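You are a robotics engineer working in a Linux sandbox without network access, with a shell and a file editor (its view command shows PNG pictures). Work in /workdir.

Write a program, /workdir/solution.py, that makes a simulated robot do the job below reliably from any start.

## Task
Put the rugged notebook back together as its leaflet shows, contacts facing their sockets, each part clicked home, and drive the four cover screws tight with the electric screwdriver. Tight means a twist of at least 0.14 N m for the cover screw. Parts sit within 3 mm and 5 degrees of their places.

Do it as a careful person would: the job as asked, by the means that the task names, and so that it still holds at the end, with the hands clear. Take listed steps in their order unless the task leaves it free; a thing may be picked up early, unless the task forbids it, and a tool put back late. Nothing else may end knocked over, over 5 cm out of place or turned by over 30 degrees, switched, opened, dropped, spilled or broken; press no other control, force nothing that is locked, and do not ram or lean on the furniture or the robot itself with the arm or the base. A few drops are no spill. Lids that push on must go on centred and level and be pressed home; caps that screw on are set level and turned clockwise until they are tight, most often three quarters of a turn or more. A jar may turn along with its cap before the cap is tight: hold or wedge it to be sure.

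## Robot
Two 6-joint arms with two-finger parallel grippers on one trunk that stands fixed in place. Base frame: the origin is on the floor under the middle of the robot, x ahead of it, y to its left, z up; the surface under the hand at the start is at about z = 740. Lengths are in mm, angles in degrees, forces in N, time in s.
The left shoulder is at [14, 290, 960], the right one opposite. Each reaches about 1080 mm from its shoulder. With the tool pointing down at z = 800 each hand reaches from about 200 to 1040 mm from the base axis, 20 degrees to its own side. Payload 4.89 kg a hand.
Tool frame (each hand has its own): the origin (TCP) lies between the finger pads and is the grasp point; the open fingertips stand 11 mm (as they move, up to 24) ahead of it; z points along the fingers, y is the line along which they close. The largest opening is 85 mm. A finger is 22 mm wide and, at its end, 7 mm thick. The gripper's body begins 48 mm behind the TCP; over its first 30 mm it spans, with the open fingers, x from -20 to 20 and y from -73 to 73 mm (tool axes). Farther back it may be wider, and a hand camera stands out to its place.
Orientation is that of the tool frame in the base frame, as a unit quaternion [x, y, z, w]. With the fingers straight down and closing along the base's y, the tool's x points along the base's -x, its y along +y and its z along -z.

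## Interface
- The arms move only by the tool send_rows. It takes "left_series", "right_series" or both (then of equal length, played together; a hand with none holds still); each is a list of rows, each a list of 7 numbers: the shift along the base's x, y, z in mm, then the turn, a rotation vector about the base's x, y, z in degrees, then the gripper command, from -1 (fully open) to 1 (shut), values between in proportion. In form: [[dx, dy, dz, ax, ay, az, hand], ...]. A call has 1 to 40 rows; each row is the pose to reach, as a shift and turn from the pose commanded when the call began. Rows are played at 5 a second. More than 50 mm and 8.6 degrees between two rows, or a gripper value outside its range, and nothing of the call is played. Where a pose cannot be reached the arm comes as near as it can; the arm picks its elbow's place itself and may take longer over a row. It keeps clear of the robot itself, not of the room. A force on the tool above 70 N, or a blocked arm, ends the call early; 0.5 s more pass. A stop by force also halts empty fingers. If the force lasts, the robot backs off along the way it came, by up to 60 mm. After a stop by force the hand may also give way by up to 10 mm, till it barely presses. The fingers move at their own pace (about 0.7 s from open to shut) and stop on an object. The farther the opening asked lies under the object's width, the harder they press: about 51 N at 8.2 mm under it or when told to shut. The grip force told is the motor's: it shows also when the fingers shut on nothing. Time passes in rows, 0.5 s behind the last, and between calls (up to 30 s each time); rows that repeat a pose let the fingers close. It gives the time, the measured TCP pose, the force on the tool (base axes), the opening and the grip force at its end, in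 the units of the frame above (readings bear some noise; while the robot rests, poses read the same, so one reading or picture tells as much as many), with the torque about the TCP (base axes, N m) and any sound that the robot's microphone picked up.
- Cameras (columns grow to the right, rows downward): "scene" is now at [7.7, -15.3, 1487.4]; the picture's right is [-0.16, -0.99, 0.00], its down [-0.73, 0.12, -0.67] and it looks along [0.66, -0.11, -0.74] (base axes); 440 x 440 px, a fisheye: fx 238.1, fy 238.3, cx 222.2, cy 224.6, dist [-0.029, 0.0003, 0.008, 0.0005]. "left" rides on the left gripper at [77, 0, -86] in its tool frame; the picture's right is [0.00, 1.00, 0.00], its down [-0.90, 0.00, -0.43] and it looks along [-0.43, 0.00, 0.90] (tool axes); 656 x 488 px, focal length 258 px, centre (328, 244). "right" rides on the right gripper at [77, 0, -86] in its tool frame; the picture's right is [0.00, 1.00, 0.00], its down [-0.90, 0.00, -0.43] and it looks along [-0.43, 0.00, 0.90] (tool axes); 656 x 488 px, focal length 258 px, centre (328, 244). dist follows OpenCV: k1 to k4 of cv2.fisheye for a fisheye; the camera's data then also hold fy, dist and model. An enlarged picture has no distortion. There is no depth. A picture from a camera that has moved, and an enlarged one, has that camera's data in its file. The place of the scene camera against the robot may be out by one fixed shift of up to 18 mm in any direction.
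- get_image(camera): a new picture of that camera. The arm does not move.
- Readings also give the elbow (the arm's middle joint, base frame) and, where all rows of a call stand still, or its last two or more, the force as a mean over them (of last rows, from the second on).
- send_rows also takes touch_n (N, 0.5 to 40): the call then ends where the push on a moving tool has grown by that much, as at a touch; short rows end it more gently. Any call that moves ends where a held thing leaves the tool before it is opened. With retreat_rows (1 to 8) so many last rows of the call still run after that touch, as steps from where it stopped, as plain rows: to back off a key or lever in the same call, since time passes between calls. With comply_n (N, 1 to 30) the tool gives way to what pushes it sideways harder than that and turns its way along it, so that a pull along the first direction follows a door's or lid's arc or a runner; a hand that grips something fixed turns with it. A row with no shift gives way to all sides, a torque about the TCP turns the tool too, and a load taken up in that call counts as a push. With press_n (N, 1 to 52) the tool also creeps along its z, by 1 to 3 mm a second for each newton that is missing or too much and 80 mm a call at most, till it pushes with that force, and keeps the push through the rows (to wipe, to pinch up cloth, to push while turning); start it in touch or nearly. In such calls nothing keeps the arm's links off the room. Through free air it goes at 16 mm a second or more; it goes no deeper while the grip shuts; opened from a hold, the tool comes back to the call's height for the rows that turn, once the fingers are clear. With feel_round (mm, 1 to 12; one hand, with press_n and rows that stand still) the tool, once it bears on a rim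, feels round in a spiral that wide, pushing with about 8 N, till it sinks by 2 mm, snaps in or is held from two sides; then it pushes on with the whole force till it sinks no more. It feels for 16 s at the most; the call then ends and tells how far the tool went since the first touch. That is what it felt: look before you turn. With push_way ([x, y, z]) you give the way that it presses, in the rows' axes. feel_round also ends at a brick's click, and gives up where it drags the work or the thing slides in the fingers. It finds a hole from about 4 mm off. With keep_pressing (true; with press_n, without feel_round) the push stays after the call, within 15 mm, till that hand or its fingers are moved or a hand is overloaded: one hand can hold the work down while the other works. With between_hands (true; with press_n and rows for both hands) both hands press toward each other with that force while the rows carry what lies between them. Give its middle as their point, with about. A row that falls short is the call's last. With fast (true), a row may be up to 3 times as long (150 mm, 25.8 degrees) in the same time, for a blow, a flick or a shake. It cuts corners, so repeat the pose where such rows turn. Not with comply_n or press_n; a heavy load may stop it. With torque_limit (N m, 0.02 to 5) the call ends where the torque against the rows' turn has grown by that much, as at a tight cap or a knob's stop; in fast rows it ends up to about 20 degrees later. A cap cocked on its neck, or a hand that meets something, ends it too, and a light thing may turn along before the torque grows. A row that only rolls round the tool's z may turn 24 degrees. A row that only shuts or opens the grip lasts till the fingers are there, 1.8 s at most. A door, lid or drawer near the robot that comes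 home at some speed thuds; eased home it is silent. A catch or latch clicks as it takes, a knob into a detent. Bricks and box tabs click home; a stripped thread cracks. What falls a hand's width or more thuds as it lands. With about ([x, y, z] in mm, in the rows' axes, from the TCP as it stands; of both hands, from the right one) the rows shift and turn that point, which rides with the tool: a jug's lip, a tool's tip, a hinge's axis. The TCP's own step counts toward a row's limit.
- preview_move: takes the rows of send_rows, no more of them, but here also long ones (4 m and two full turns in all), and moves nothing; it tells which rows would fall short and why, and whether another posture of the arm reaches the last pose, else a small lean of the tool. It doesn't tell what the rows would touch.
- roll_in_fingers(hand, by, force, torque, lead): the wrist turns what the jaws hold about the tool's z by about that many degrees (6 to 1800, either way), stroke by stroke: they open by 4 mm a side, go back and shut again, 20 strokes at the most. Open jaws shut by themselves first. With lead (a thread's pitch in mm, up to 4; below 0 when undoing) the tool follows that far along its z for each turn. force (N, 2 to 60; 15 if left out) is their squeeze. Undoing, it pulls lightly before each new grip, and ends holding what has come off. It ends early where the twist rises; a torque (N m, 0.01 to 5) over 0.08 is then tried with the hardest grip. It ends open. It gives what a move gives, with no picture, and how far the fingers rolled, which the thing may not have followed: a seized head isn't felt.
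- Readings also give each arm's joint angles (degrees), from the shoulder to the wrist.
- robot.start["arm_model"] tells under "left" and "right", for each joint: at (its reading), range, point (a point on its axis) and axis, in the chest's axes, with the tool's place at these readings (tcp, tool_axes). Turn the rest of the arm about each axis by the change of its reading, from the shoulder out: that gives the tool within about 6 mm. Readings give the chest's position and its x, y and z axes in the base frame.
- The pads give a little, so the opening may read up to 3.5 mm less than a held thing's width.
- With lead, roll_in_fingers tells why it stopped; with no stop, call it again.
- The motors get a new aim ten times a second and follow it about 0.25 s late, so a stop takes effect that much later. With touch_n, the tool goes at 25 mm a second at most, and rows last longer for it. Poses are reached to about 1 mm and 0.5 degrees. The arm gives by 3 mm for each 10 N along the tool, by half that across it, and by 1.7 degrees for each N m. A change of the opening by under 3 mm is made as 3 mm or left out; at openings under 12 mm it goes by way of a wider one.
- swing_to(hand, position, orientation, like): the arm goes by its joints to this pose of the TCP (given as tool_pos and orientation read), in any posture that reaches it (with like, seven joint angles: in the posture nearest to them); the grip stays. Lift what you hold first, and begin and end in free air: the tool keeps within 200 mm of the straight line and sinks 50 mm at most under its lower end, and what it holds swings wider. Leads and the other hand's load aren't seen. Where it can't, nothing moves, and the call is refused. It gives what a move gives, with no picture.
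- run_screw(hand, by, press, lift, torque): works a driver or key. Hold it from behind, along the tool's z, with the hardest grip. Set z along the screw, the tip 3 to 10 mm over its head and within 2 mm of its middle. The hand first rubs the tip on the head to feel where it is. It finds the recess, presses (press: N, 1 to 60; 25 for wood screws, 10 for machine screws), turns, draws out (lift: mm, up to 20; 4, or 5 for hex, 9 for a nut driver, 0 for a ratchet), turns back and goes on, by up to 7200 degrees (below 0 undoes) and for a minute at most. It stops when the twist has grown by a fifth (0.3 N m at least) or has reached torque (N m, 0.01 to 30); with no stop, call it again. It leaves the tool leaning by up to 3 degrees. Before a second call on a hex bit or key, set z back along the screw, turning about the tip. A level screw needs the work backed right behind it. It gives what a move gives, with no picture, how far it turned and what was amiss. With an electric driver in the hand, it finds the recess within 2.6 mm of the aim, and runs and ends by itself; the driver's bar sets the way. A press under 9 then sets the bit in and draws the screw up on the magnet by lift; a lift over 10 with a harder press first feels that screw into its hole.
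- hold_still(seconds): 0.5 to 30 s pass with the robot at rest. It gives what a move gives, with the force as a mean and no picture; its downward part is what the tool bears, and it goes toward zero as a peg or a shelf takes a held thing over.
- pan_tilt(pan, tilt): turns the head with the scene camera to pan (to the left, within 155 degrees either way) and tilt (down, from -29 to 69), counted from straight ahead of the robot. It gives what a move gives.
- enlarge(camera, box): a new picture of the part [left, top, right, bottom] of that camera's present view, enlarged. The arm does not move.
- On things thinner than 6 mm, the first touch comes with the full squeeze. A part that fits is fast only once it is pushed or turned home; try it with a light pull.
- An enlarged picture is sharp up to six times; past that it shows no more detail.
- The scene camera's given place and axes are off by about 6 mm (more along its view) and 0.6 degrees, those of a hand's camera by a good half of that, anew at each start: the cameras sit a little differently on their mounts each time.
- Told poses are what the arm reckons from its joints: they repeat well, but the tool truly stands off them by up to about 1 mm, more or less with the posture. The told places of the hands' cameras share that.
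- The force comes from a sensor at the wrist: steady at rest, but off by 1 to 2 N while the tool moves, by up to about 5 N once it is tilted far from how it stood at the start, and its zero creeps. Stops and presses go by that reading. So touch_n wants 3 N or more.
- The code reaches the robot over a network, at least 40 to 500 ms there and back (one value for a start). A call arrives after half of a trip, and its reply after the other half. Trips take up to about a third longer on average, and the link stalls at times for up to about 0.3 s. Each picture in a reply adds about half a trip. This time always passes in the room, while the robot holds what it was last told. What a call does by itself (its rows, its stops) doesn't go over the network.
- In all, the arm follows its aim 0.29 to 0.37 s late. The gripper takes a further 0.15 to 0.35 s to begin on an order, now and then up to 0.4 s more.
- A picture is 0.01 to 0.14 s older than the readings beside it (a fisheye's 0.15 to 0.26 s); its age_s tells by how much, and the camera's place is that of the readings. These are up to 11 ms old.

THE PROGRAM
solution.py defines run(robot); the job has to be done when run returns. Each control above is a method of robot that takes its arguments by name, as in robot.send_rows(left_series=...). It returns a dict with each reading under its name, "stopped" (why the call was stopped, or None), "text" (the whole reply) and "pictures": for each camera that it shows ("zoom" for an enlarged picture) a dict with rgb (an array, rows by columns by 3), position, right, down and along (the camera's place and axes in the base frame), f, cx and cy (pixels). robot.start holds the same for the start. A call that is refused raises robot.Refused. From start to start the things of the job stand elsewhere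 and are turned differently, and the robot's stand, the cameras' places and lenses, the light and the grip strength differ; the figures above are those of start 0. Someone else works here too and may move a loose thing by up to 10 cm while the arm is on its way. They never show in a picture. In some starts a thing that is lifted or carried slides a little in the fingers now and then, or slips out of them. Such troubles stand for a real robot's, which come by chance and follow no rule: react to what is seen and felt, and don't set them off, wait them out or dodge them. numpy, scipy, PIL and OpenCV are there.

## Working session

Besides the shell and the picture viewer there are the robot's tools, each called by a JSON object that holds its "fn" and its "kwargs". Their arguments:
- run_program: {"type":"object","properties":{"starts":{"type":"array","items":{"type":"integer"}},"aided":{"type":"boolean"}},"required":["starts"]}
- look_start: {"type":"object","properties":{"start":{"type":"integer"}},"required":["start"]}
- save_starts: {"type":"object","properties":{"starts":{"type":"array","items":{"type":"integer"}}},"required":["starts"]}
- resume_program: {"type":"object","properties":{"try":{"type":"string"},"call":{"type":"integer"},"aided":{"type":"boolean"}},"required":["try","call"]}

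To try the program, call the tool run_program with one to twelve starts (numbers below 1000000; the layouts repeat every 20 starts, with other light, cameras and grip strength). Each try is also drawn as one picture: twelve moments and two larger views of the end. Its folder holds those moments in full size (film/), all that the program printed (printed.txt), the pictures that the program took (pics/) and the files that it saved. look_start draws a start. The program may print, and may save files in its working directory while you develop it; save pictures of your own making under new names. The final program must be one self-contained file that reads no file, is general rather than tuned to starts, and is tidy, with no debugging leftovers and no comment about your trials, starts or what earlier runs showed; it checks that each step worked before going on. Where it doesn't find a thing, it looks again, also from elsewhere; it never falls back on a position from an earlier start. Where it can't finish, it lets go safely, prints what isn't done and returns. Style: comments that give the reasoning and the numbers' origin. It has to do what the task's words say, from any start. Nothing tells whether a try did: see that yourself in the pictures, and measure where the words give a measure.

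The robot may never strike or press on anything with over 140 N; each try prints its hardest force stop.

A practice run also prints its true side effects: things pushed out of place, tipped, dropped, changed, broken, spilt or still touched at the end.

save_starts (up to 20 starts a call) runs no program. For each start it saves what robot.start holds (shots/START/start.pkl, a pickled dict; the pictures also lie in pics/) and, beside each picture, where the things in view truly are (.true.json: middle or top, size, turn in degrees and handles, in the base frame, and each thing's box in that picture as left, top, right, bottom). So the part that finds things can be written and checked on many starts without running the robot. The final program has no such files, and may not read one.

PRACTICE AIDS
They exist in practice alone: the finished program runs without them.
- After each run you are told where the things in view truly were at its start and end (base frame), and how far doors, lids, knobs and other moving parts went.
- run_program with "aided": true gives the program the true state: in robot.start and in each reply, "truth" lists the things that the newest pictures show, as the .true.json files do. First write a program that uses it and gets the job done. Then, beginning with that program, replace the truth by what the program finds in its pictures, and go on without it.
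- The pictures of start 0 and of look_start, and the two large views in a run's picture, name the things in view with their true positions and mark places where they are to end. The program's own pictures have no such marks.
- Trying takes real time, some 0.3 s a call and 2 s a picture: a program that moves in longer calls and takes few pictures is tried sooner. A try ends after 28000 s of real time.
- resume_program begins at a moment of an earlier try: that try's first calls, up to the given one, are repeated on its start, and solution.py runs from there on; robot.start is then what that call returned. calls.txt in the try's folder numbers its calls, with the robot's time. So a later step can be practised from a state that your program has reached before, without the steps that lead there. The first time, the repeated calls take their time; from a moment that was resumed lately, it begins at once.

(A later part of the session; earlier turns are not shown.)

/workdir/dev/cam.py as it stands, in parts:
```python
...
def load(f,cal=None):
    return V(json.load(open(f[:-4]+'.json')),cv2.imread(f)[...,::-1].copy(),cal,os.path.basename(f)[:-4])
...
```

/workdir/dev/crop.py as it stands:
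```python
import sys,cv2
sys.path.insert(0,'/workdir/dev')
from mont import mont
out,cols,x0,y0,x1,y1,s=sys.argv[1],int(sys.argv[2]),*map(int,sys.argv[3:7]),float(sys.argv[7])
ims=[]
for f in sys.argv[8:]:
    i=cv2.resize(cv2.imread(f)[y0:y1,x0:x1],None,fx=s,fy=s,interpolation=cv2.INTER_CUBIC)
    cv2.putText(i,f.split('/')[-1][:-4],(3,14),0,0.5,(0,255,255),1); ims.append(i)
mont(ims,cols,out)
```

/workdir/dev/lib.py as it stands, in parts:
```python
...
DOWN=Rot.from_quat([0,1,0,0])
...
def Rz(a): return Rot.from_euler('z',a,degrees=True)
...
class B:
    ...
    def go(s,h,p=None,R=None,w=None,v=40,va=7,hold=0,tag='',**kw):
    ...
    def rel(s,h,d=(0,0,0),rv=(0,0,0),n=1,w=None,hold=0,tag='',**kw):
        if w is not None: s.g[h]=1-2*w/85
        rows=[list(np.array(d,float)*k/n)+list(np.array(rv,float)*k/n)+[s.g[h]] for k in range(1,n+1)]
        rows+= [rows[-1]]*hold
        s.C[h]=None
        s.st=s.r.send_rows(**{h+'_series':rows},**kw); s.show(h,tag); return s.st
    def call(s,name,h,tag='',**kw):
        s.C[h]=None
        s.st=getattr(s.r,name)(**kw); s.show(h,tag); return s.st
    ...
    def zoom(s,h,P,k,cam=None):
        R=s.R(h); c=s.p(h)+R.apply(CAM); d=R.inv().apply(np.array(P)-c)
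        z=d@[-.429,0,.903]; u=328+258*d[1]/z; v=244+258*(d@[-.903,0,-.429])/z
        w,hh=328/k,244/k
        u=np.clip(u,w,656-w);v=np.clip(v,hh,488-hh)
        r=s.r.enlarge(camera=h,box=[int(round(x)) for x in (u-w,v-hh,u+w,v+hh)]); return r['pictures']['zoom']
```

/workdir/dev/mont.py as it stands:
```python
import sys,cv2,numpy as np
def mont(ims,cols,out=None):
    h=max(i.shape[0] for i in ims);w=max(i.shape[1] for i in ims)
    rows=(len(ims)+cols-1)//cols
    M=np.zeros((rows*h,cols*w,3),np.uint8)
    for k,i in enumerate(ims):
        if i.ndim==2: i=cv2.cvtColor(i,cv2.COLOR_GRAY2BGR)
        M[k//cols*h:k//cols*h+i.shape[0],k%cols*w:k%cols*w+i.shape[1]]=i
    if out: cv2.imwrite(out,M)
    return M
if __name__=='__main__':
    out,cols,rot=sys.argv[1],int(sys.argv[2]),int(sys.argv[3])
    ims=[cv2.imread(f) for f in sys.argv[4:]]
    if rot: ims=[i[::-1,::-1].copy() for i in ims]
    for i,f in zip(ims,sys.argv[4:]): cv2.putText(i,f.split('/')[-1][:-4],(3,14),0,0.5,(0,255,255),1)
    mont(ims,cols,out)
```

View /tmp/m.png

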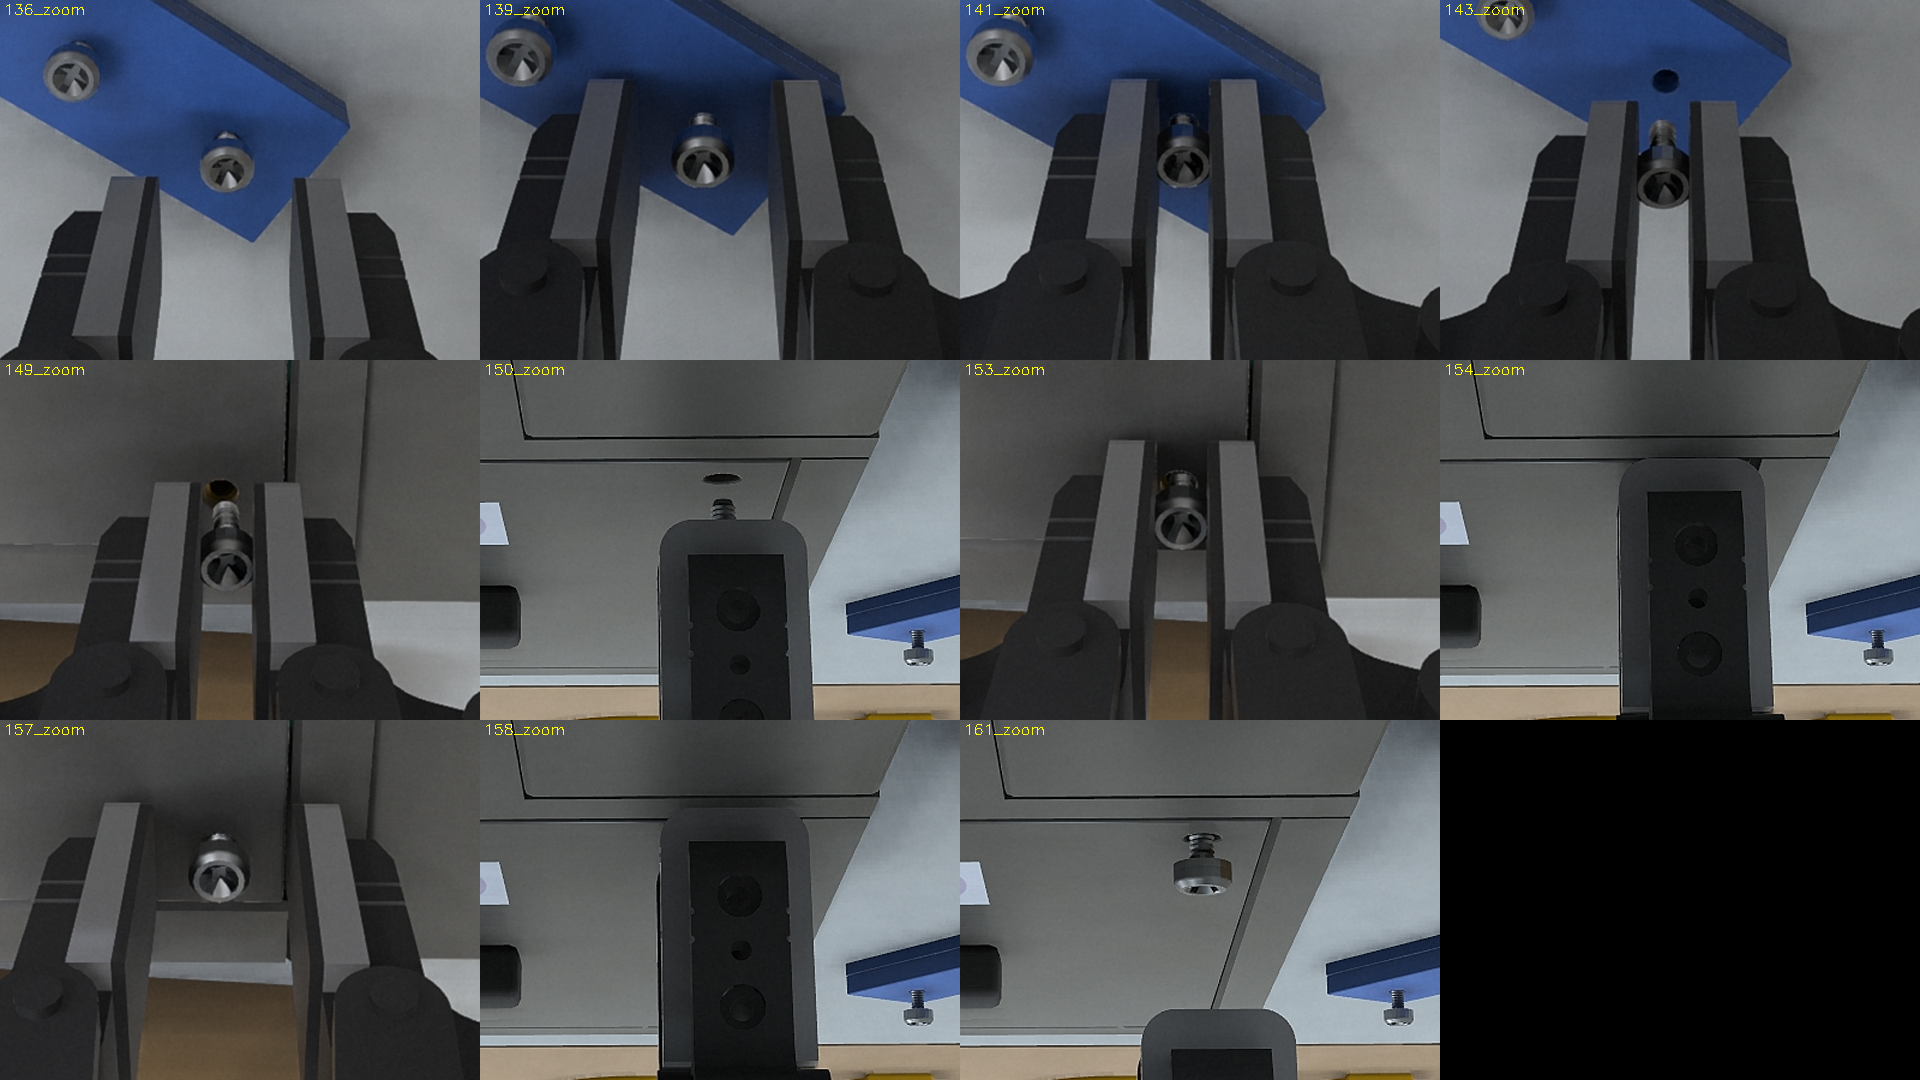

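```bash
cd /workdir; tail -3 runs/022_start3/calls.txt; cat > solution.py <<'EOF'
import sys; sys.path.insert(0,'/workdir/dev')
from lib import *
def tr(b,h,name):
    r=b.r.get_image(camera=h)
    print([ (t['centre'],t.get('yaw'),t.get('tilt'),t.get('now')) for t in r['truth'] if name in t['name']],file=open('log.txt','a'))
def run(robot):
    b=B(robot); h='right'
    for S,H in (([699.2,-295],[392,-51.5]),([682.2,-320],[588,-217.5]),([665.2,-344.8],[392,-217.5])):
        b.go(h,[560,-270,835],DOWN,w=20)
        b.go(h,[*S,835],DOWN)
        b.go(h,[*S,775.2],DOWN,v=10,hold=2)
        b.go(h,w=0,hold=4,tag='grip')
        b.go(h,[*S,795],DOWN,v=5)
        b.go(h,[*S,835],DOWN,v=20)
        b.go(h,[588,-270,835],DOWN,v=30)
        b.go(h,[*H,835],DOWN,v=30)
        b.go(h,[*H,815],DOWN,v=15,hold=2)
        b.rel(h,[0,0,-15],n=15,touch_n=3,tag='touch')
        b.go(h,w=20,hold=4,tag='open'); b.zoom(h,[*H,790],3)
        b.rel(h,[0,0,30],n=3); tr(b,h,'cover screw')
    P=[681.6,-81]
    b.go(h,[450,-150,1020],DOWN,w=70)
    b.go(h,[*P,1020],Rz(86)*DOWN)
    b.go(h,[*P,942],Rz(86)*DOWN,v=20,hold=2)
    b.go(h,w=0,hold=4,tag='grip driver')
    b.go(h,[*P,1030],Rz(86)*DOWN,v=15,hold=2,tag='lifted'); tr(b,h,'screw')
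    H=[588,-51.5]
    b.go(h,[*H,1030],DOWN,v=20)
    b.go(h,[*H,788+196+5],DOWN,v=10,hold=2); b.zoom(h,[*H,788],6); b.zoom('left',[*H,788],6); tr(b,h,'screw')
EOF
```

```text
127 237.6 s send_rows
128 237.7 s enlarge
129 237.8 s get_image
```

{"fn": "resume_program", "kwargs": {"try": "022_start3", "call": 129, "aided": true}}

```text
start 3: the program ran to its end; ended at 326 s after 53 calls; force stops 0; side effects: lap tools power is still touched; picture: runs/023_start3/film.png
truly, at the start (base frame, mm): short memory module middle [691.0, 83.0, 756.0], turned -108.0 degrees; tabbed hard disk middle [667.0, 307.0, 749.0], turned -165.0 degrees; flat battery pack middle [371.0, 268.0, 748.0], turned 63.0 degrees; modular optical drive middle [505.0, 232.0, 771.0], turned 180.0 degrees; vented base cover middle [448.0, -401.0, 747.0], turned -13.0 degrees; cover screw middle [716.0, -270.0, 752.0], turned -124.0 degrees; cover screw middle [699.0, -295.0, 752.0], turned -124.0 degrees; cover screw middle [682.0, -320.0, 752.0], turned -124.0 degrees; cover screw middle [665.0, -345.0, 752.0], turned -124.0 degrees; electric cross screwdriver middle [682.0, -81.0, 899.0], turned -94.0 degrees; way bar (green end pushed in: it drives in; red: o middle [677.0, -81.0, 848.0], slid to 5.0 (shut -5.0, open 5.0); foam rib middle [691.0, 83.0, 747.0], turned -108.0 degrees; rugged notebook middle [490.0, -70.0, 765.0], turned -90.0 degrees; electric cross screwdriver shaft middle [682.0, -81.0, 795.0], turned to 0.0 degrees (shut 0.0, open 360.0); blue screw stand middle [690.0, -308.0, 745.0], turned -124.0 degrees; tool block middle [683.0, -81.0, 775.0], turned -94.0 degrees
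truly, at the end (base frame, mm): modular optical drive middle [491.0, 38.0, 772.0], turned 180.0 degrees; vented base cover middle [490.0, -135.0, 784.0], turned -90.0 degrees; cover screw middle [588.0, -52.0, 780.0], turned -101.0 degrees; cover screw middle [588.0, -218.0, 780.0], turned -124.0 degrees; electric cross screwdriver middle [588.0, -52.0, 946.0], turned -179.0 degrees; way bar (green end pushed in: it drives in; red: o middle [589.0, -47.0, 896.0], slid to 5.0 (shut -5.0, open 5.0); electric cross screwdriver shaft middle [589.0, -52.0, 842.0], turned to -0.0 degrees (shut 0.0, open 360.0); foam rib middle [691.0, 83.0, 747.0], turned -108.0 degrees; foam block middle [505.0, 231.0, 749.0], turned -90.0 degrees; rugged notebook middle [490.0, -70.0, 765.0], turned -90.0 degrees; tool block middle [683.0, -81.0, 775.0], turned -94.0 degrees; leaflet middle [864.0, 163.0, 873.0], turned -89.0 degrees; heat sink middle [580.0, 455.0, 760.0], turned -90.0 degrees; blue screw stand middle [690.0, -308.0, 745.0], turned -124.0 degrees; cooler fan middle [440.0, 455.0, 748.0], turned -90.0 degrees; long memory module middle [580.0, 546.0, 765.0], turned -90.0 degrees
truly, parts that move: way bar (green end pushed in: it drives in; red: o slides from -5 (shut) to 5 (open) mm: 5 at the start, 5 to 5 on the way, 5 at the end; electric cross screwdriver shaft turns from 0 (shut) to 360 (open) degrees: 0 at the start, 0 to 0 on the way, -0 at the end
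```

```bash
cd /workdir; cat runs/023_start3/log.txt | cut -c1-260; python dev/crop.py /tmp/m.png 3 128 94 528 394 1.5 $(ls runs/023_start3/pics/*zoom.png | tail -12); tail -3 runs/023_start3/calls.txt
```

```text
 e[-0.1  0.   0. ] t 240.0 right [559.9, -270.0, 835.0] [0.3, -0.1, -0.0] F [0.3, 0.2, -0.3] T [-0.01, 0.04, -0.01] w 20.5 g 0.0 |  
 e[0.3 0.4 0.2] t 241.5 right [699.5, -294.6, 835.2] [0.1, 0.1, 0.0] F [0.2, 0.1, 0.0] T [0.02, 0.03, -0.01] w 20.5 g 0.1 |  
 e[-0.1  0.6  0.2] t 243.9 right [699.1, -294.4, 775.4] [0.1, -0.1, -0.0] F [0.2, 0.2, 0.1] T [-0.03, 0.03, 0.01] w 20.5 g 0.2 |  
grip e[-0.1  0.6  0.3] t 246.2 right [699.1, -294.4, 775.5] [0.1, -0.1, -0.0] F [0.2, 0.2, 0.3] T [-0.02, 0.02, 0.01] w 8.7 g 49.6 |  
 e[-0.2  0.6 -0.4] t 247.8 right [699.0, -294.4, 794.6] [0.1, 0.0, 0.0] F [-0.1, 0.1, -0.6] T [0.02, 0.0, -0.02] w 8.7 g 49.7 |  
 e[0.2 0.5 0.1] t 249.2 right [699.4, -294.5, 835.1] [0.1, -0.1, -0.0] F [0.2, 0.0, -0.5] T [0.01, 0.04, 0.0] w 8.7 g 50.1 |  
 e[0.  0.5 0.1] t 250.7 right [588.0, -269.5, 835.1] [0.1, -0.1, -0.0] F [-0.1, -0.1, 0.1] T [0.03, -0.01, 0.01] w 8.7 g 49.9 |  
 e[-0.2  0.7  0.1] t 253.5 right [391.8, -50.8, 835.1] [0.1, -0.1, -0.0] F [-0.2, 0.1, -0.2] T [0.01, -0.06, -0.02] w 8.7 g 50.0 |  
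 e[0.2 0.8 0.2] t 255.1 right [392.2, -50.7, 815.2] [0.1, -0.1, -0.0] F [0.0, 0.2, 0.2] T [-0.01, 0.0, 0.02] w 8.7 g 49.6 |  
touch t 258.4 right [392.2, -51.2, 804.5] [0.1, -0.1, -0.0] F [0.0, 0.3, 0.7] T [-0.04, -0.03, 0.0] w 8.7 g 49.7 | stopped in row 14 (right hand): the force on the tool change 
open e[0. 0. 0.] t 260.6 right [392.2, -51.2, 804.5] [0.1, -0.1, -0.0] F [-0.1, 0.1, 0.2] T [0.0, -0.03, 0.0] w 20.5 g 0.1 |  
 t 262.1 right [392.2, -51.5, 834.5] [0.1, -0.1, -0.0] F [0.1, 0.1, -0.3] T [0.01, 0.01, -0.02] w 20.5 g 0.1 |  
[([588.0, -52.0, 780.0], -102.0, 0, None), ([392.0, -52.0, 780.0], -125.0, 0, None)]
 e[-0.5 -0.2  0.2] t 264.4 right [559.5, -270.2, 835.2] [0.3, 0.0, 0.0] F [-0.2, 0.0, 0.0] T [0.01, -0.03, -0.02] w 20.5 g 0.0 |  
 e[-0.2  0.7  0.2] t 266.0 right [682.0, -319.3, 835.2] [0.2, 0.1, 0.0] F [0.1, 0.0, -0.2] T [0.03, 0.01, 0.01] w 20.5 g 0.0 |  
 e[-0.3  0.5  0. ] t 268.3 right [681.9, -319.5, 775.2] [0.1, -0.1, -0.0] F [0.0, -0.1, 0.1] T [0.03, -0.01, 0.0] w 20.5 g 0.1 |  
grip e[-0.3  0.5  0.1] t 270.7 right [681.9, -319.5, 775.3] [0.1, -0.1, -0.0] F [0.1, 0.0, 0.1] T [0.03, -0.01, 0.0] w 8.7 g 50.4 |  
 e[-0.7  0.5 -0.2] t 272.2 right [681.5, -319.5, 794.8] [0.1, -0.1, -0.0] F [0.2, 0.2, -0.5] T [0.0, 0.02, -0.02] w 8.7 g 50.0 |  
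 e[-0.4  0.6  0.2] t 273.6 right [681.8, -319.4, 835.2] [0.1, -0.1, -0.0] F [-0.1, 0.3, -0.4] T [-0.03, -0.02, 0.01] w 8.7 g 49.5 |  
 e[-0.5  0.7 -0.2] t 275.1 right [587.5, -269.3, 834.8] [0.0, 0.2, 0.0] F [-0.1, 0.1, -0.4] T [0.01, -0.02, 0.0] w 8.7 g 49.2 |  
 e[-0.5  0.5  0. ] t 276.3 right [587.5, -217.0, 835.0] [0.0, 0.2, 0.0] F [0.2, 0.6, 0.2] T [-0.08, -0.01, -0.01] w 8.7 g 49.5 |  
 e[-0.3  0.9  0.4] t 277.9 right [587.7, -216.6, 815.4] [0.0, 0.2, 0.0] F [-0.1, 0.0, -0.3] T [0.04, 0.0, 0.0] w 8.7 g 50.0 |  
touch t 281.1 right [588.0, -217.1, 804.7] [0.0, 0.2, 0.1] F [0.1, 0.5, 0.1] T [-0.05, -0.01, 0.0] w 8.7 g 49.6 | stopped in row 13 (right hand): the force on the tool change 
open e[0.  0.  0.1] t 283.2 right [588.0, -217.1, 804.8] [0.0, 0.2, 0.0] F [0.0, 0.2, -0.1] T [-0.03, -0.01, 0.0] w 20.5 g 0.1 |  
 t 284.7 right [587.4, -217.1, 834.6] [0.1, 0.2, 0.0] F [0.0, -0.3, -0.5] T [0.06, -0.01, -0.03] w 20.5 g 0.0 |  
[([588.0, -52.0, 780.0], -101.0, 0, None), ([588.0, -218.0, 780.0], -124.0, 0, None), ([665.0, -345.0, 752.0], -124.0, 0, None)]
 e[ 0.   0.2 -0.2] t 286.1 right [560.0, -269.8, 834.8] [0.1, -0.3, 0.1] F [0.4, -0.1, -0.1] T [0.02, 0.06, -0.01] w 20.5 g 0.1 |  
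 e[ 0.7  0.1 -0.4] t 287.6 right [665.9, -344.7, 834.6] [0.1, -0.2, 0.1] F [-0.3, 0.4, -0.6] T [-0.07, -0.07, -0.02] w 20.5 g 0.1 |  
 e[0.6 0.1 0.1] t 290.0 right [665.8, -344.7, 775.3] [-0.0, -0.3, 0.1] F [-0.2, 0.1, -0.2] T [-0.01, -0.02, 0.02] w 20.5 g 0.1 |  
grip e[0.6 0.1 0.2] t 292.4 right [665.8, -344.7, 775.4] [-0.0, -0.3, 0.1] F [-0.3, 0.1, -0.1] T [-0.01, -0.04, 0.02] w 8.7 g 49.8 |  
 e[0.5 0.2 0.2] t 293.9 right [665.7, -344.6, 795.2] [-0.0, -0.3, 0.1] F [0.1, -0.1, -0.3] T [0.03, 0.02, -0.03] w 8.7 g 49.3 |  
 e[ 0.2  0.2 -0.2] t 295.3 right [665.4, -344.6, 834.8] [-0.0, -0.3, 0.1] F [0.2, -0.3, -0.8] T [0.06, 0.04, -0.02] w 8.7 g 50.1 |  
 e[ 0.4 -0.1  0.2] t 296.8 right [588.4, -270.1, 835.2] [-0.0, -0.3, 0.1] F [-0.2, 0.0, -0.6] T [0.03, -0.02, -0.03] w 8.7 g 50.0 |  
 e[0.5 0.2 0.4] t 299.0 right [392.5, -217.3, 835.4] [-0.0, -0.3, 0.1] F [0.2, -0.3, 0.1] T [0.08, 0.01, -0.03] w 8.7 g 49.8 |  
 e[0.3 0.  0. ] t 300.6 right [392.3, -217.5, 815.0] [-0.0, -0.3, 0.1] F [0.0, 0.3, 0.3] T [-0.02, -0.02, 0.0] w 8.7 g 50.1 |  
touch t 303.7 right [392.9, -217.3, 804.4] [-0.0, -0.3, 0.1] F [0.1, 0.3, 0.3] T [-0.05, -0.02, 0.01] w 8.7 g 50.0 | stopped in row 13 (right hand): the force on the tool change 
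open e[0. 0. 0.] t 305.9 right [392.9, -217.3, 804.4] [-0.0, -0.3, 0.1] F [-0.3, 0.1, 0.1] T [-0.03, -0.06, 0.01] w 20.5 g 0.0 |  
 t 307.4 right [392.3, -217.5, 834.8] [-0.0, -0.3, 0.1] F [0.2, 0.2, -0.5] T [0.0, 0.03, -0.01] w 20.5 g 0.2 |  
[([588.0, -52.0, 780.0], -101.0, 0, None), ([392.0, -52.0, 780.0], -125.0, 0, None), ([392.0, -218.0, 780.0], -125.0, 0, None)]
 e[ 0.   0.4 -0.2] t 309.6 right [450.0, -149.6, 1019.8] [-0.1, 0.2, -0.0] F [-0.3, 0.0, -0.5] T [0.0, -0.04, -0.01] w 70.7 g 0.1 |  
 e[-0.1  0.4 -0.2] t 312.9 right [681.5, -80.6, 1019.8] [-0.1, 0.2, 85.8] F [-0.5, 0.3, -0.8] T [-0.05, -0.07, 0.0] w 70.7 g 0.1 |  
 e[ 0.1  0.4 -0.7] t 314.9 right [681.7, -80.6, 941.3] [-0.2, 0.2, 85.7] F [-0.1, -0.2, -0.3] T [0.05, -0.02, 0.0] w 70.7 g 0.1 |  
grip driver e[ 0.2  0.4 -0.6] t 317.3 right [681.8, -80.6, 941.4] [-0.2, 0.2, 85.7] F [0.0, 0.0, -0.3] T [0.01, -0.04, 0.0] w 42.2 g 49.4 |  
lifted e[-0.3  0.2 -0.5] t 319.6 right [681.3, -80.8, 1029.5] [-0.2, 0.2, 85.7] F [-0.5, 0.1, -3.5] T [0.01, -0.06, -0.03] w 42.2 g 49.2 |  
[([588.0, -52.0, 780.0], -101.0, 0, None), ([392.0, -52.0, 780.0], -125.0, 0, None), ([588.0, -218.0, 780.0], -124.0, 0, None), ([392.0, -218.0, 780.0], -125.0, 0, None), ([682.0, -81.0, 987.0], -94.0, 0, None), ([682.0, -81.0, 883.0], None, None, -0.0), ([690
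 e[ 0.3  0.  -0.4] t 323.1 right [588.3, -51.5, 1029.6] [-0.2, 0.1, 0.1] F [0.2, -0.3, -3.3] T [0.06, 0.01, -0.03] w 42.2 g 49.9 |  
 e[ 0.2  0.3 -0.2] t 325.3 right [588.2, -51.2, 988.8] [-0.2, 0.1, 0.1] F [-0.1, 0.1, -3.3] T [0.01, -0.03, 0.0] w 42.2 g 49.0 |  
[([588.0, -52.0, 780.0], -101.0, 0, None), ([588.0, -218.0, 780.0], -124.0, 0, None), ([588.0, -52.0, 946.0], -179.0, 0, None), ([589.0, -52.0, 842.0], None, None, -0.0), ([690.0, -308.0, 745.0], -124.0, 0, None)]
180 325.4 s enlarge
181 325.6 s enlarge
182 325.7 s get_image
```

View /tmp/m.png

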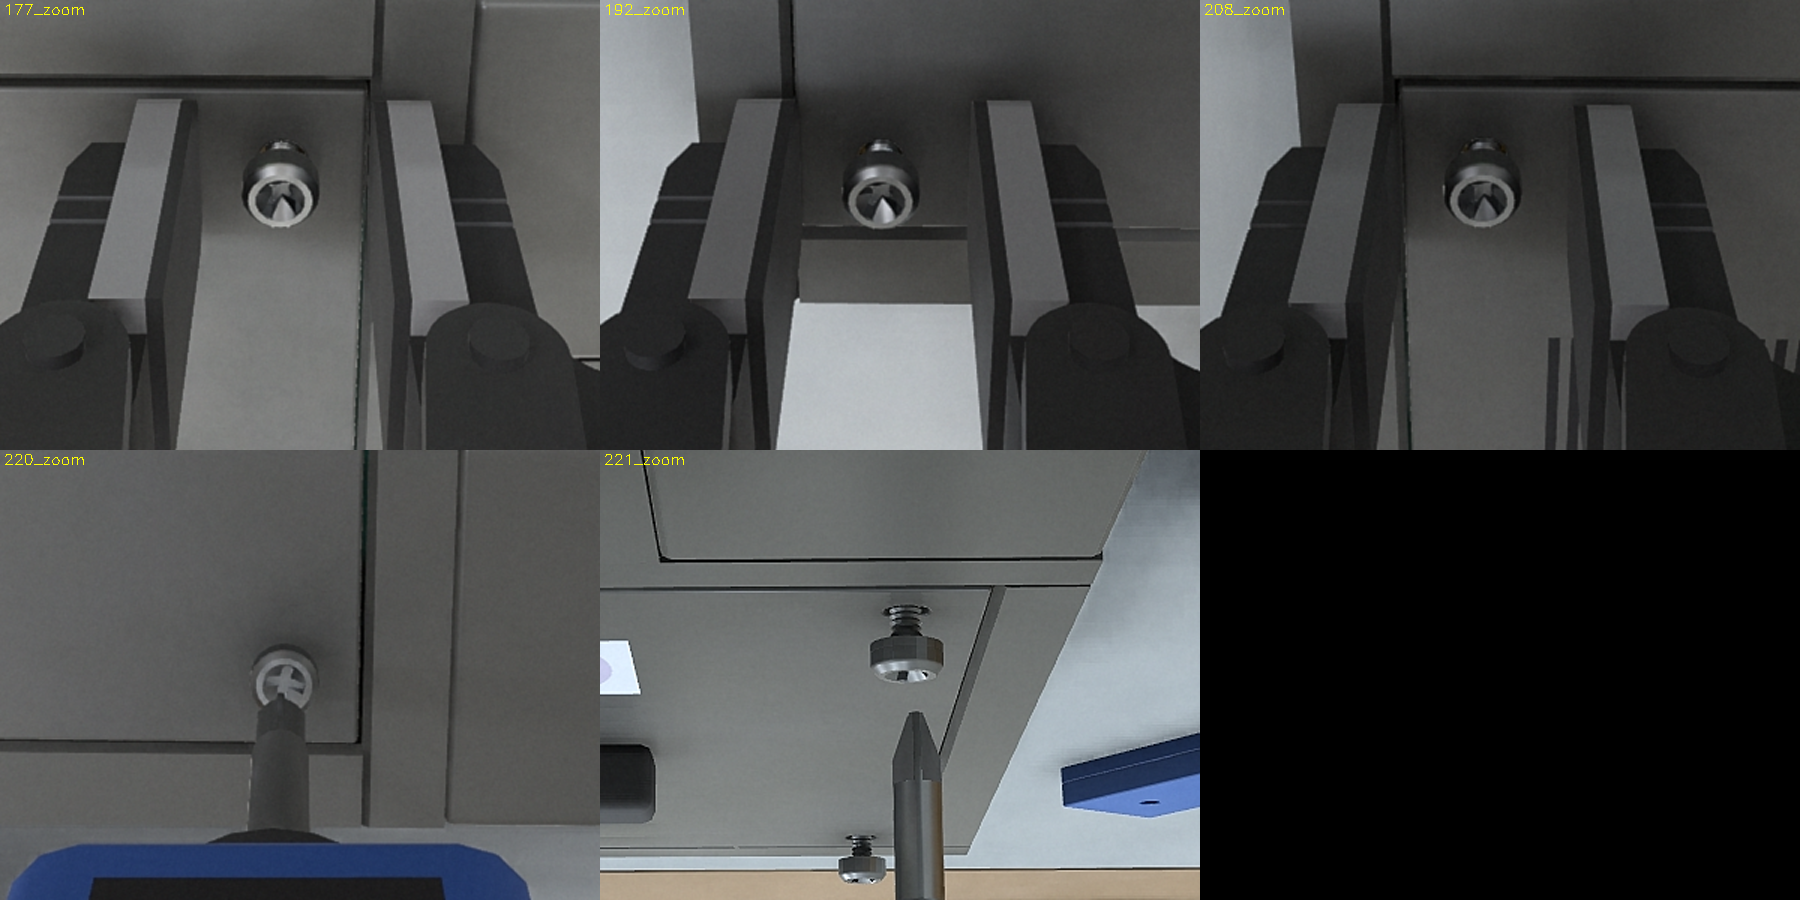

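```bash
cd /workdir; cat > solution.py <<'EOF'
import sys; sys.path.insert(0,'/workdir/dev')
from lib import *
def tr(b,h,name):
    r=b.r.get_image(camera=h)
    print([ (t['centre'],t.get('yaw'),t.get('tilt'),t.get('now')) for t in r['truth'] if name in t['name']],file=open('log.txt','a'))
def run(robot):
    b=B(robot); h='right'
    H=[588,-51.5]
    b.call('run_screw',h,hand=h,by=7200,press=12,lift=4,tag='drive'); print(b.st['text'].split('\n')[-4:]); b.zoom(h,[*H,788],6); b.zoom('left',[*H,788],6); tr(b,h,'screw')
    b.rel(h,[0,0,30],n=2)
    H=[588,-217.5]
    b.go(h,[*H,1010],DOWN,v=20)
    b.go(h,[587,-217.5,788+196+5],DOWN,v=10,hold=2); b.zoom(h,[*H,788],6); b.zoom('left',[*H,788],6); tr(b,h,'screw')
    b.call('run_screw',h,hand=h,by=7200,press=15,lift=4,torque=0.2,tag='drive'); print(b.st['text'].split('\n')[-4:]); b.zoom(h,[*H,788],6); b.zoom('left',[*H,788],6); tr(b,h,'screw')
EOF
```

```text
(no output)
```

{"fn": "resume_program", "kwargs": {"try": "023_start3", "call": 182, "aided": true}}

```text
start 3: the program ran to its end; ended at 385 s after 14 calls; force stops 0; side effects: lap tools power is still touched; picture: runs/024_start3/film.png
truly, at the start (base frame, mm): short memory module middle [691.0, 83.0, 756.0], turned -108.0 degrees; tabbed hard disk middle [667.0, 307.0, 749.0], turned -165.0 degrees; flat battery pack middle [371.0, 268.0, 748.0], turned 63.0 degrees; modular optical drive middle [505.0, 232.0, 771.0], turned 180.0 degrees; vented base cover middle [448.0, -401.0, 747.0], turned -13.0 degrees; cover screw middle [716.0, -270.0, 752.0], turned -124.0 degrees; cover screw middle [699.0, -295.0, 752.0], turned -124.0 degrees; cover screw middle [682.0, -320.0, 752.0], turned -124.0 degrees; cover screw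 middle [665.0, -345.0, 752.0], turned -124.0 degrees; electric cross screwdriver middle [682.0, -81.0, 899.0], turned -94.0 degrees; way bar (green end pushed in: it drives in; red: o middle [677.0, -81.0, 848.0], slid to 5.0 (shut -5.0, open 5.0); foam rib middle [691.0, 83.0, 747.0], turned -108.0 degrees; rugged notebook middle [490.0, -70.0, 765.0], turned -90.0 degrees; electric cross screwdriver shaft middle [682.0, -81.0, 795.0], turned to 0.0 degrees (shut 0.0, open 360.0); blue screw stand middle [690.0, -308.0, 745.0], turned -124.0 degrees; tool block middle [683.0, -81.0, 775.0], turned -94.0 degrees
truly, at the end (base frame, mm): modular optical drive middle [491.0, 38.0, 772.0], turned 180.0 degrees; vented base cover middle [490.0, -135.0, 784.0], turned -90.0 degrees; cover screw middle [588.0, -52.0, 776.0], turned -101.0 degrees; cover screw middle [588.0, -218.0, 776.0], turned -125.0 degrees; electric cross screwdriver middle [588.0, -217.0, 934.0], turned -178.0 degrees; way bar (green end pushed in: it drives in; red: o middle [588.0, -213.0, 884.0], slid to 5.0 (shut -5.0, open 5.0); electric cross screwdriver shaft middle [588.0, -218.0, 830.0], turned to -4362.8 degrees (shut 0.0, open 360.0); foam rib middle [691.0, 83.0, 747.0], turned -108.0 degrees; foam block middle [505.0, 231.0, 749.0], turned -90.0 degrees; rugged notebook middle [490.0, -70.0, 765.0], turned -90.0 degrees; tool block middle [683.0, -81.0, 775.0], turned -94.0 degrees; blue screw stand middle [690.0, -308.0, 745.0], turned -124.0 degrees; leaflet middle [864.0, 163.0, 873.0], turned -89.0 degrees; heat sink middle [580.0, 455.0, 760.0], turned -90.0 degrees; cooler fan middle [440.0, 455.0, 748.0], turned -90.0 degrees; long memory module middle [580.0, 546.0, 765.0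], turned -90.0 degrees
truly, parts that move: way bar (green end pushed in: it drives in; red: o slides from -5 (shut) to 5 (open) mm: 5 at the start, 5 to 5 on the way, 5 at the end; electric cross screwdriver shaft turns from 0 (shut) to 360 (open) degrees: 0 at the start, -4362.8 to 0 on the way, -4362.8 at the end
['head pan, tilt: [-0.4, 41.7]', 'heard: click', 'turned: 0.0', 'stopped: the twist has grown']
['head pan, tilt: [-0.4, 41.7]', 'heard: click', 'turned: 0.0', 'stopped: the twist has grown']
```

```bash
cd /workdir; cat runs/024_start3/log.txt | cut -c1-360; python dev/crop.py /tmp/m.png 3 128 94 528 394 1.5 $(ls runs/024_start3/pics/*zoom.png | tail -6); tail -3 runs/024_start3/calls.txt
```

```text
drive t 350.6 right [587.6, -51.3, 977.0] [-0.1, 0.2, 1.6] F [0.1, 0.1, -6.2] T [0.02, -0.01, 0.09] w 42.2 g 49.1 | the twist has grown ['heard: click', 'turned: 0.0']
[([588.0, -52.0, 776.0], -102.0, 0, None), ([588.0, -218.0, 780.0], -125.0, 0, None), ([588.0, -52.0, 934.0], -178.0, 0, None), ([588.0, -52.0, 830.0], None, None, -2179.1), ([690.0, -308.0, 745.0], -124.0, 0, None)]
 t 352.2 right [587.4, -51.2, 1008.1] [-0.1, 0.2, 1.5] F [0.0, 0.2, -3.5] T [-0.04, 0.01, 0.0] w 42.2 g 49.2 |  
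 e[ 0.3  0.7 -0.2] t 354.8 right [588.3, -216.8, 1009.8] [-0.3, 0.2, 0.1] F [-0.2, 0.0, -3.8] T [0.01, -0.03, -0.02] w 42.2 g 48.6 |  
 e[ 1.   0.6 -0.4] t 356.5 right [588.0, -216.9, 988.6] [-0.3, 0.2, 0.1] F [-0.3, 0.0, -3.3] T [-0.01, -0.02, 0.01] w 42.2 g 49.2 |  
[([588.0, -52.0, 776.0], -102.0, 0, None), ([588.0, -218.0, 780.0], -125.0, 0, None), ([589.0, -217.0, 946.0], -180.0, 0, None), ([588.0, -218.0, 842.0], None, None, -2179.1), ([690.0, -308.0, 745.0], -124.0, 0, None)]
drive t 384.3 right [587.2, -217.2, 977.1] [-0.2, 0.1, 1.8] F [-0.3, 0.1, -6.0] T [0.0, -0.07, 0.08] w 42.2 g 48.9 | the twist has grown ['heard: click', 'turned: 0.0']
[([588.0, -52.0, 776.0], -101.0, 0, None), ([588.0, -218.0, 776.0], -125.0, 0, None), ([588.0, -217.0, 934.0], -178.0, 0, None), ([588.0, -218.0, 830.0], None, None, -4362.8), ([690.0, -308.0, 745.0], -124.0, 0, None)]
194 384.4 s enlarge
195 384.5 s enlarge
196 384.7 s get_image
```

View /tmp/m.png

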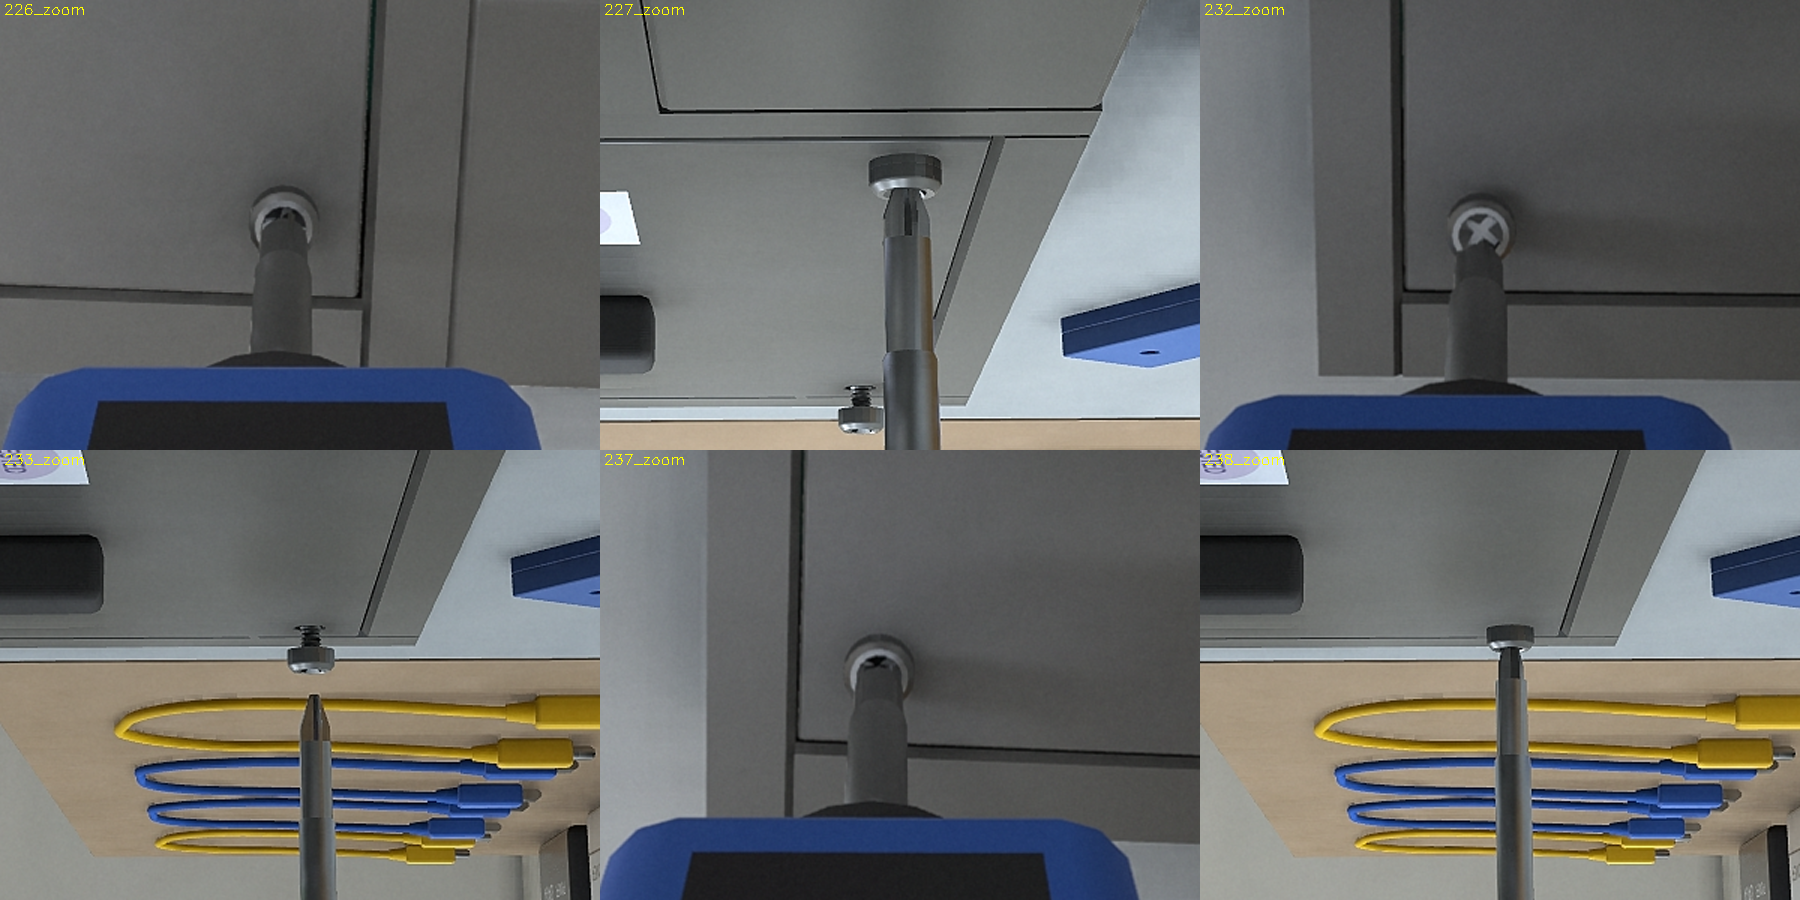

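```bash
cd /workdir; cat > solution.py <<'EOF'
import sys; sys.path.insert(0,'/workdir/dev')
from lib import *
def tr(b,h,name):
    r=b.r.get_image(camera=h)
    print([ (t['centre'],t.get('yaw'),t.get('tilt'),t.get('now')) for t in r['truth'] if name in t['name']],file=open('log.txt','a'))
def run(robot):
    b=B(robot); h='right'
    b.call('hold_still',h,seconds=0.5)
    for k in range(6):
        b.rel(h,[0,0,-1.5],n=1,tag='down')
    tr(b,h,'screw')
    for k in range(3):
        b.rel(h,rv=[0,0,-2],n=2,tag='twist')
    tr(b,h,'screw')
    b.rel(h,rv=[0,0,6],n=2,tag='twist')
    b.rel(h,[0,0,9],n=2,tag='up')
    b.rel(h,[0,0,8],n=2,tag='up')
    b.call('run_screw',h,hand=h,by=7200,press=15,lift=4,tag='drive'); print(b.st['text'])
    tr(b,h,'screw')
EOF
```

```text
(no output)
```

{"fn": "resume_program", "kwargs": {"try": "024_start3", "call": 196, "aided": true}}

```text
start 3: the program ran to its end; ended at 456 s after 17 calls; force stops 0; side effects: lap tools power is still touched; picture: runs/025_start3/film.png
truly, at the start (base frame, mm): short memory module middle [691.0, 83.0, 756.0], turned -108.0 degrees; tabbed hard disk middle [667.0, 307.0, 749.0], turned -165.0 degrees; flat battery pack middle [371.0, 268.0, 748.0], turned 63.0 degrees; modular optical drive middle [505.0, 232.0, 771.0], turned 180.0 degrees; vented base cover middle [448.0, -401.0, 747.0], turned -13.0 degrees; cover screw middle [716.0, -270.0, 752.0], turned -124.0 degrees; cover screw middle [699.0, -295.0, 752.0], turned -124.0 degrees; cover screw middle [682.0, -320.0, 752.0], turned -124.0 degrees; cover screw middle [665.0, -345.0, 752.0], turned -124.0 degrees; electric cross screwdriver middle [682.0, -81.0, 899.0], turned -94.0 degrees; way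 bar (green end pushed in: it drives in; red: o middle [677.0, -81.0, 848.0], slid to 5.0 (shut -5.0, open 5.0); foam rib middle [691.0, 83.0, 747.0], turned -108.0 degrees; rugged notebook middle [490.0, -70.0, 765.0], turned -90.0 degrees; electric cross screwdriver shaft middle [682.0, -81.0, 795.0], turned to 0.0 degrees (shut 0.0, open 360.0); blue screw stand middle [690.0, -308.0, 745.0], turned -124.0 degrees; tool block middle [683.0, -81.0, 775.0], turned -94.0 degrees
truly, at the end (base frame, mm): modular optical drive middle [491.0, 38.0, 772.0], turned 180.0 degrees; vented base cover middle [490.0, -135.0, 784.0], turned -90.0 degrees; cover screw middle [588.0, -52.0, 776.0], turned -101.0 degrees; cover screw middle [392.0, -52.0, 780.0], turned -124.0 degrees; cover screw middle [588.0, -218.0, 776.0], turned -125.0 degrees; electric cross screwdriver middle [590.0, -217.0, 934.0], turned -175.0 degrees; way bar (green end pushed in: it drives in; red: o middle [589.0, -212.0, 884.0], slid to 5.0 (shut -5.0, open 5.0); electric cross screwdriver shaft middle [588.0, -218.0, 830.0], turned to -4455.8 degrees (shut 0.0, open 360.0); foam rib middle [691.0, 83.0, 747.0], turned -108.0 degrees; foam block middle [505.0, 231.0, 749.0], turned -90.0 degrees; rugged notebook middle [490.0, -70.0, 765.0], turned -90.0 degrees; tool block middle [683.0, -81.0, 775.0], turned -94.0 degrees; blue screw stand middle [690.0, -308.0, 745.0], turned -124.0 degrees; leaflet middle [864.0, 163.0, 873.0], turned -89.0 degrees; heat sink middle [580.0, 455.0, 760.0], turned -90.0 degrees; cooler fan middle [440.0, 455.0, 748.0], turned -90.0 degrees
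truly, parts that move: way bar (green end pushed in: it drives in; red: o slides from -5 (shut) to 5 (open) mm: 5 at the start, 5 to 5 on the way, 5 at the end; electric cross screwdriver shaft turns from 0 (shut) to 360 (open) degrees: 0 at the start, -4455.8 to 0 on the way, -4455.8 at the end
t: 455.7
left_tool_pos: [570.0, 110.1, 849.9]
left_orientation: [0.654, 0.653, -0.271, 0.27]
left_wrist_force: [-0.9, -0.3, -0.2]
left_torque: [-0.08, -0.07, 0.14]
left_width: 85.1
left_grip_force: 0.0
left_joint angles: [0.5, 26.1, 0.0, 119.0, 145.5, 45.0, -89.3]
left_elbow: [247.1, 411.0, 1342.0]
right_tool_pos: [589.9, -216.7, 977.0]
right_orientation: [-0.039, 0.999, -0.002, -0.007]
right_wrist_force: [0.0, 0.1, -6.3]
right_torque: [0.03, -0.02, 0.1]
right_width: 42.2
right_grip_force: 49.5
right_joint angles: [7.4, 12.8, 0.0, 100.3, 112.4, 90.2, 2.9]
right_elbow: [153.2, -401.1, 1374.1]
chest position: [-0.2, -0.0, 960.2]
chest axes: [[1.0, 0.0, -0.0001], [0.0, 1.0, 0.0], [0.0001, 0.0, 1.0]]
head pan, tilt: [-0.4, 41.7]
heard: click, click, click
turned: 0.0
stopped: the twist has grown
```

```bash
cd /workdir; cat runs/025_start3/log.txt | cut -c1-360
```

```text
 t 385.8 right [587.3, -217.2, 977.0] [-0.2, 0.1, 1.8] F [-0.4, 0.1, -5.6] T [-0.01, -0.06, 0.08] w 42.2 g 49.0 |  
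down t 386.8 right [587.4, -217.1, 977.0] [-0.2, 0.2, 1.8] F [-0.5, 0.0, -0.8] T [0.03, 0.01, 0.07] w 42.2 g 48.7 |  
down t 387.8 right [587.3, -217.1, 977.0] [-0.2, 0.2, 1.8] F [-0.2, 0.1, 2.5] T [0.0, 0.02, 0.08] w 42.2 g 48.8 |  
down t 388.7 right [587.3, -217.0, 976.8] [-0.2, 0.2, 1.8] F [-0.7, 0.0, 4.6] T [-0.01, -0.01, 0.09] w 42.2 g 49.2 |  
down t 389.7 right [587.4, -216.9, 976.8] [-0.3, 0.2, 3.0] F [-1.1, -0.1, 9.0] T [-0.04, 0.07, 0.68] w 42.2 g 49.9 |  ['heard: click']
down t 390.6 right [587.6, -216.7, 976.8] [-0.3, 0.2, 3.0] F [-1.6, -0.5, 11.5] T [-0.03, 0.1, 0.68] w 42.2 g 48.9 |  
down t 391.6 right [587.8, -216.4, 976.9] [-0.3, 0.4, 3.0] F [-1.9, -0.6, 16.3] T [-0.06, 0.25, 0.67] w 42.2 g 49.3 |  
[([588.0, -52.0, 776.0], -101.0, 0, None), ([392.0, -52.0, 780.0], -124.0, 0, None), ([588.0, -218.0, 776.0], -125.0, 0, None), ([588.0, -217.0, 934.0], -177.0, 0, None), ([588.0, -218.0, 830.0], None, None, -4364.4), ([690.0, -308.0, 745.0], -124.0, 0, None)]
twist t 392.9 right [588.2, -215.9, 976.9] [-0.5, 0.4, 2.6] F [-9.1, -2.0, 22.7] T [-0.01, 0.29, 1.84] w 42.2 g 49.6 |  
twist t 394.1 right [588.1, -216.0, 977.0] [-0.5, 0.4, 1.9] F [-1.6, -1.3, 15.9] T [-0.06, 0.19, 2.47] w 42.2 g 49.3 |  
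twist t 395.3 right [587.2, -216.1, 976.9] [-0.3, 0.0, 0.9] F [-1.7, 1.9, 15.6] T [-0.16, 0.15, 2.81] w 42.6 g 50.1 |  
[([588.0, -52.0, 776.0], -101.0, 0, None), ([392.0, -52.0, 780.0], -124.0, 0, None), ([588.0, -217.0, 934.0], -178.0, 0, None), ([588.0, -218.0, 830.0], None, None, -4363.9), ([690.0, -308.0, 745.0], -124.0, 0, None)]
twist t 396.6 right [587.1, -216.9, 976.7] [-0.2, -0.1, 1.4] F [-1.0, -0.1, 15.8] T [-0.02, 0.09, -0.03] w 42.9 g 49.6 |  
up t 397.8 right [586.6, -217.0, 976.8] [-0.2, -0.2, 1.5] F [0.8, -0.1, -5.3] T [0.02, -0.23, 0.01] w 42.6 g 49.6 |  
up t 399.0 right [586.8, -216.9, 986.1] [-0.2, 0.0, 1.5] F [-0.3, -0.1, -3.7] T [0.02, -0.05, -0.01] w 42.6 g 49.6 |  
drive t 455.7 right [589.9, -216.7, 977.0] [-0.2, 0.8, 4.5] F [0.0, 0.1, -6.3] T [0.03, -0.02, 0.1] w 42.2 g 49.5 | the twist has grown ['heard: click, click, click', 'turned: 0.0']
[([588.0, -52.0, 776.0], -101.0, 0, None), ([392.0, -52.0, 780.0], -124.0, 0, None), ([588.0, -218.0, 776.0], -125.0, 0, None), ([590.0, -217.0, 934.0], -175.0, 1, None), ([588.0, -218.0, 830.0], None, None, -4455.8), ([690.0, -308.0, 745.0], -124.0, 0, None)]
```

```bash
cd /workdir; cat > dev/lay.py <<'EOF'
import json,glob,numpy as np
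def layout(s):
    T={}
    for f in sorted(glob.glob(f'/workdir/shots/{s%20}/pics/*.true.json')):
        d=json.load(open(f))
        if isinstance(d,dict): d=d.get('things',[])
        for t in d:
            T[(t['name'],tuple(t['centre']))]=t
    return list(T.values())
def get(s,name): return [t for t in layout(s) if t['name'].startswith(name)]
if __name__=='__main__':
    import cv2
    ims=[]
    for s in range(20):
        im=np.full((400,480,3),255,np.uint8)
        P=lambda p:(int(240-p[1]/3.2),int(400-(p[0]-100)/3))
        for t in layout(s):
            if 'size' not in t: continue
            a=np.radians(t['yaw']); sx,sy=t['size'][:2]
            if t.get('tilt')==90: sy=t['size'][2]
            if 'drive' in t['name']: sx,sy=130,146
            e=np.array([[np.cos(a),np.sin(a)],[-np.sin(a),np.cos(a)]])
            c=np.array(t['centre'][:2]); pts=[P(c+i*sx/2*e[0]+j*sy/2*e[1]) for i,j in((1,1),(1,-1),(-1,-1),(-1,1))]
            col=(0,0,255) if t['foot_top_z'][1]>900 else (0,128,255) if t['foot_top_z'][1]>795 else (0,0,0)
            cv2.polylines(im,[np.array(pts)],True,col,1)
            if t['name']!='cover screw': cv2.putText(im,t['name'].split()[-1][:4],P(c),0,.3,(255,0,0))
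        cv2.putText(im,str(s),(5,15),0,.6,(0,0,0)); cv2.rectangle(im,(0,0),(479,399),(0,0,0))
        ims.append(im)
    from mont import mont
    mont(ims,4,'/tmp/m.png')
EOF
cd dev; python lay.py
```

```text
(no output)
```

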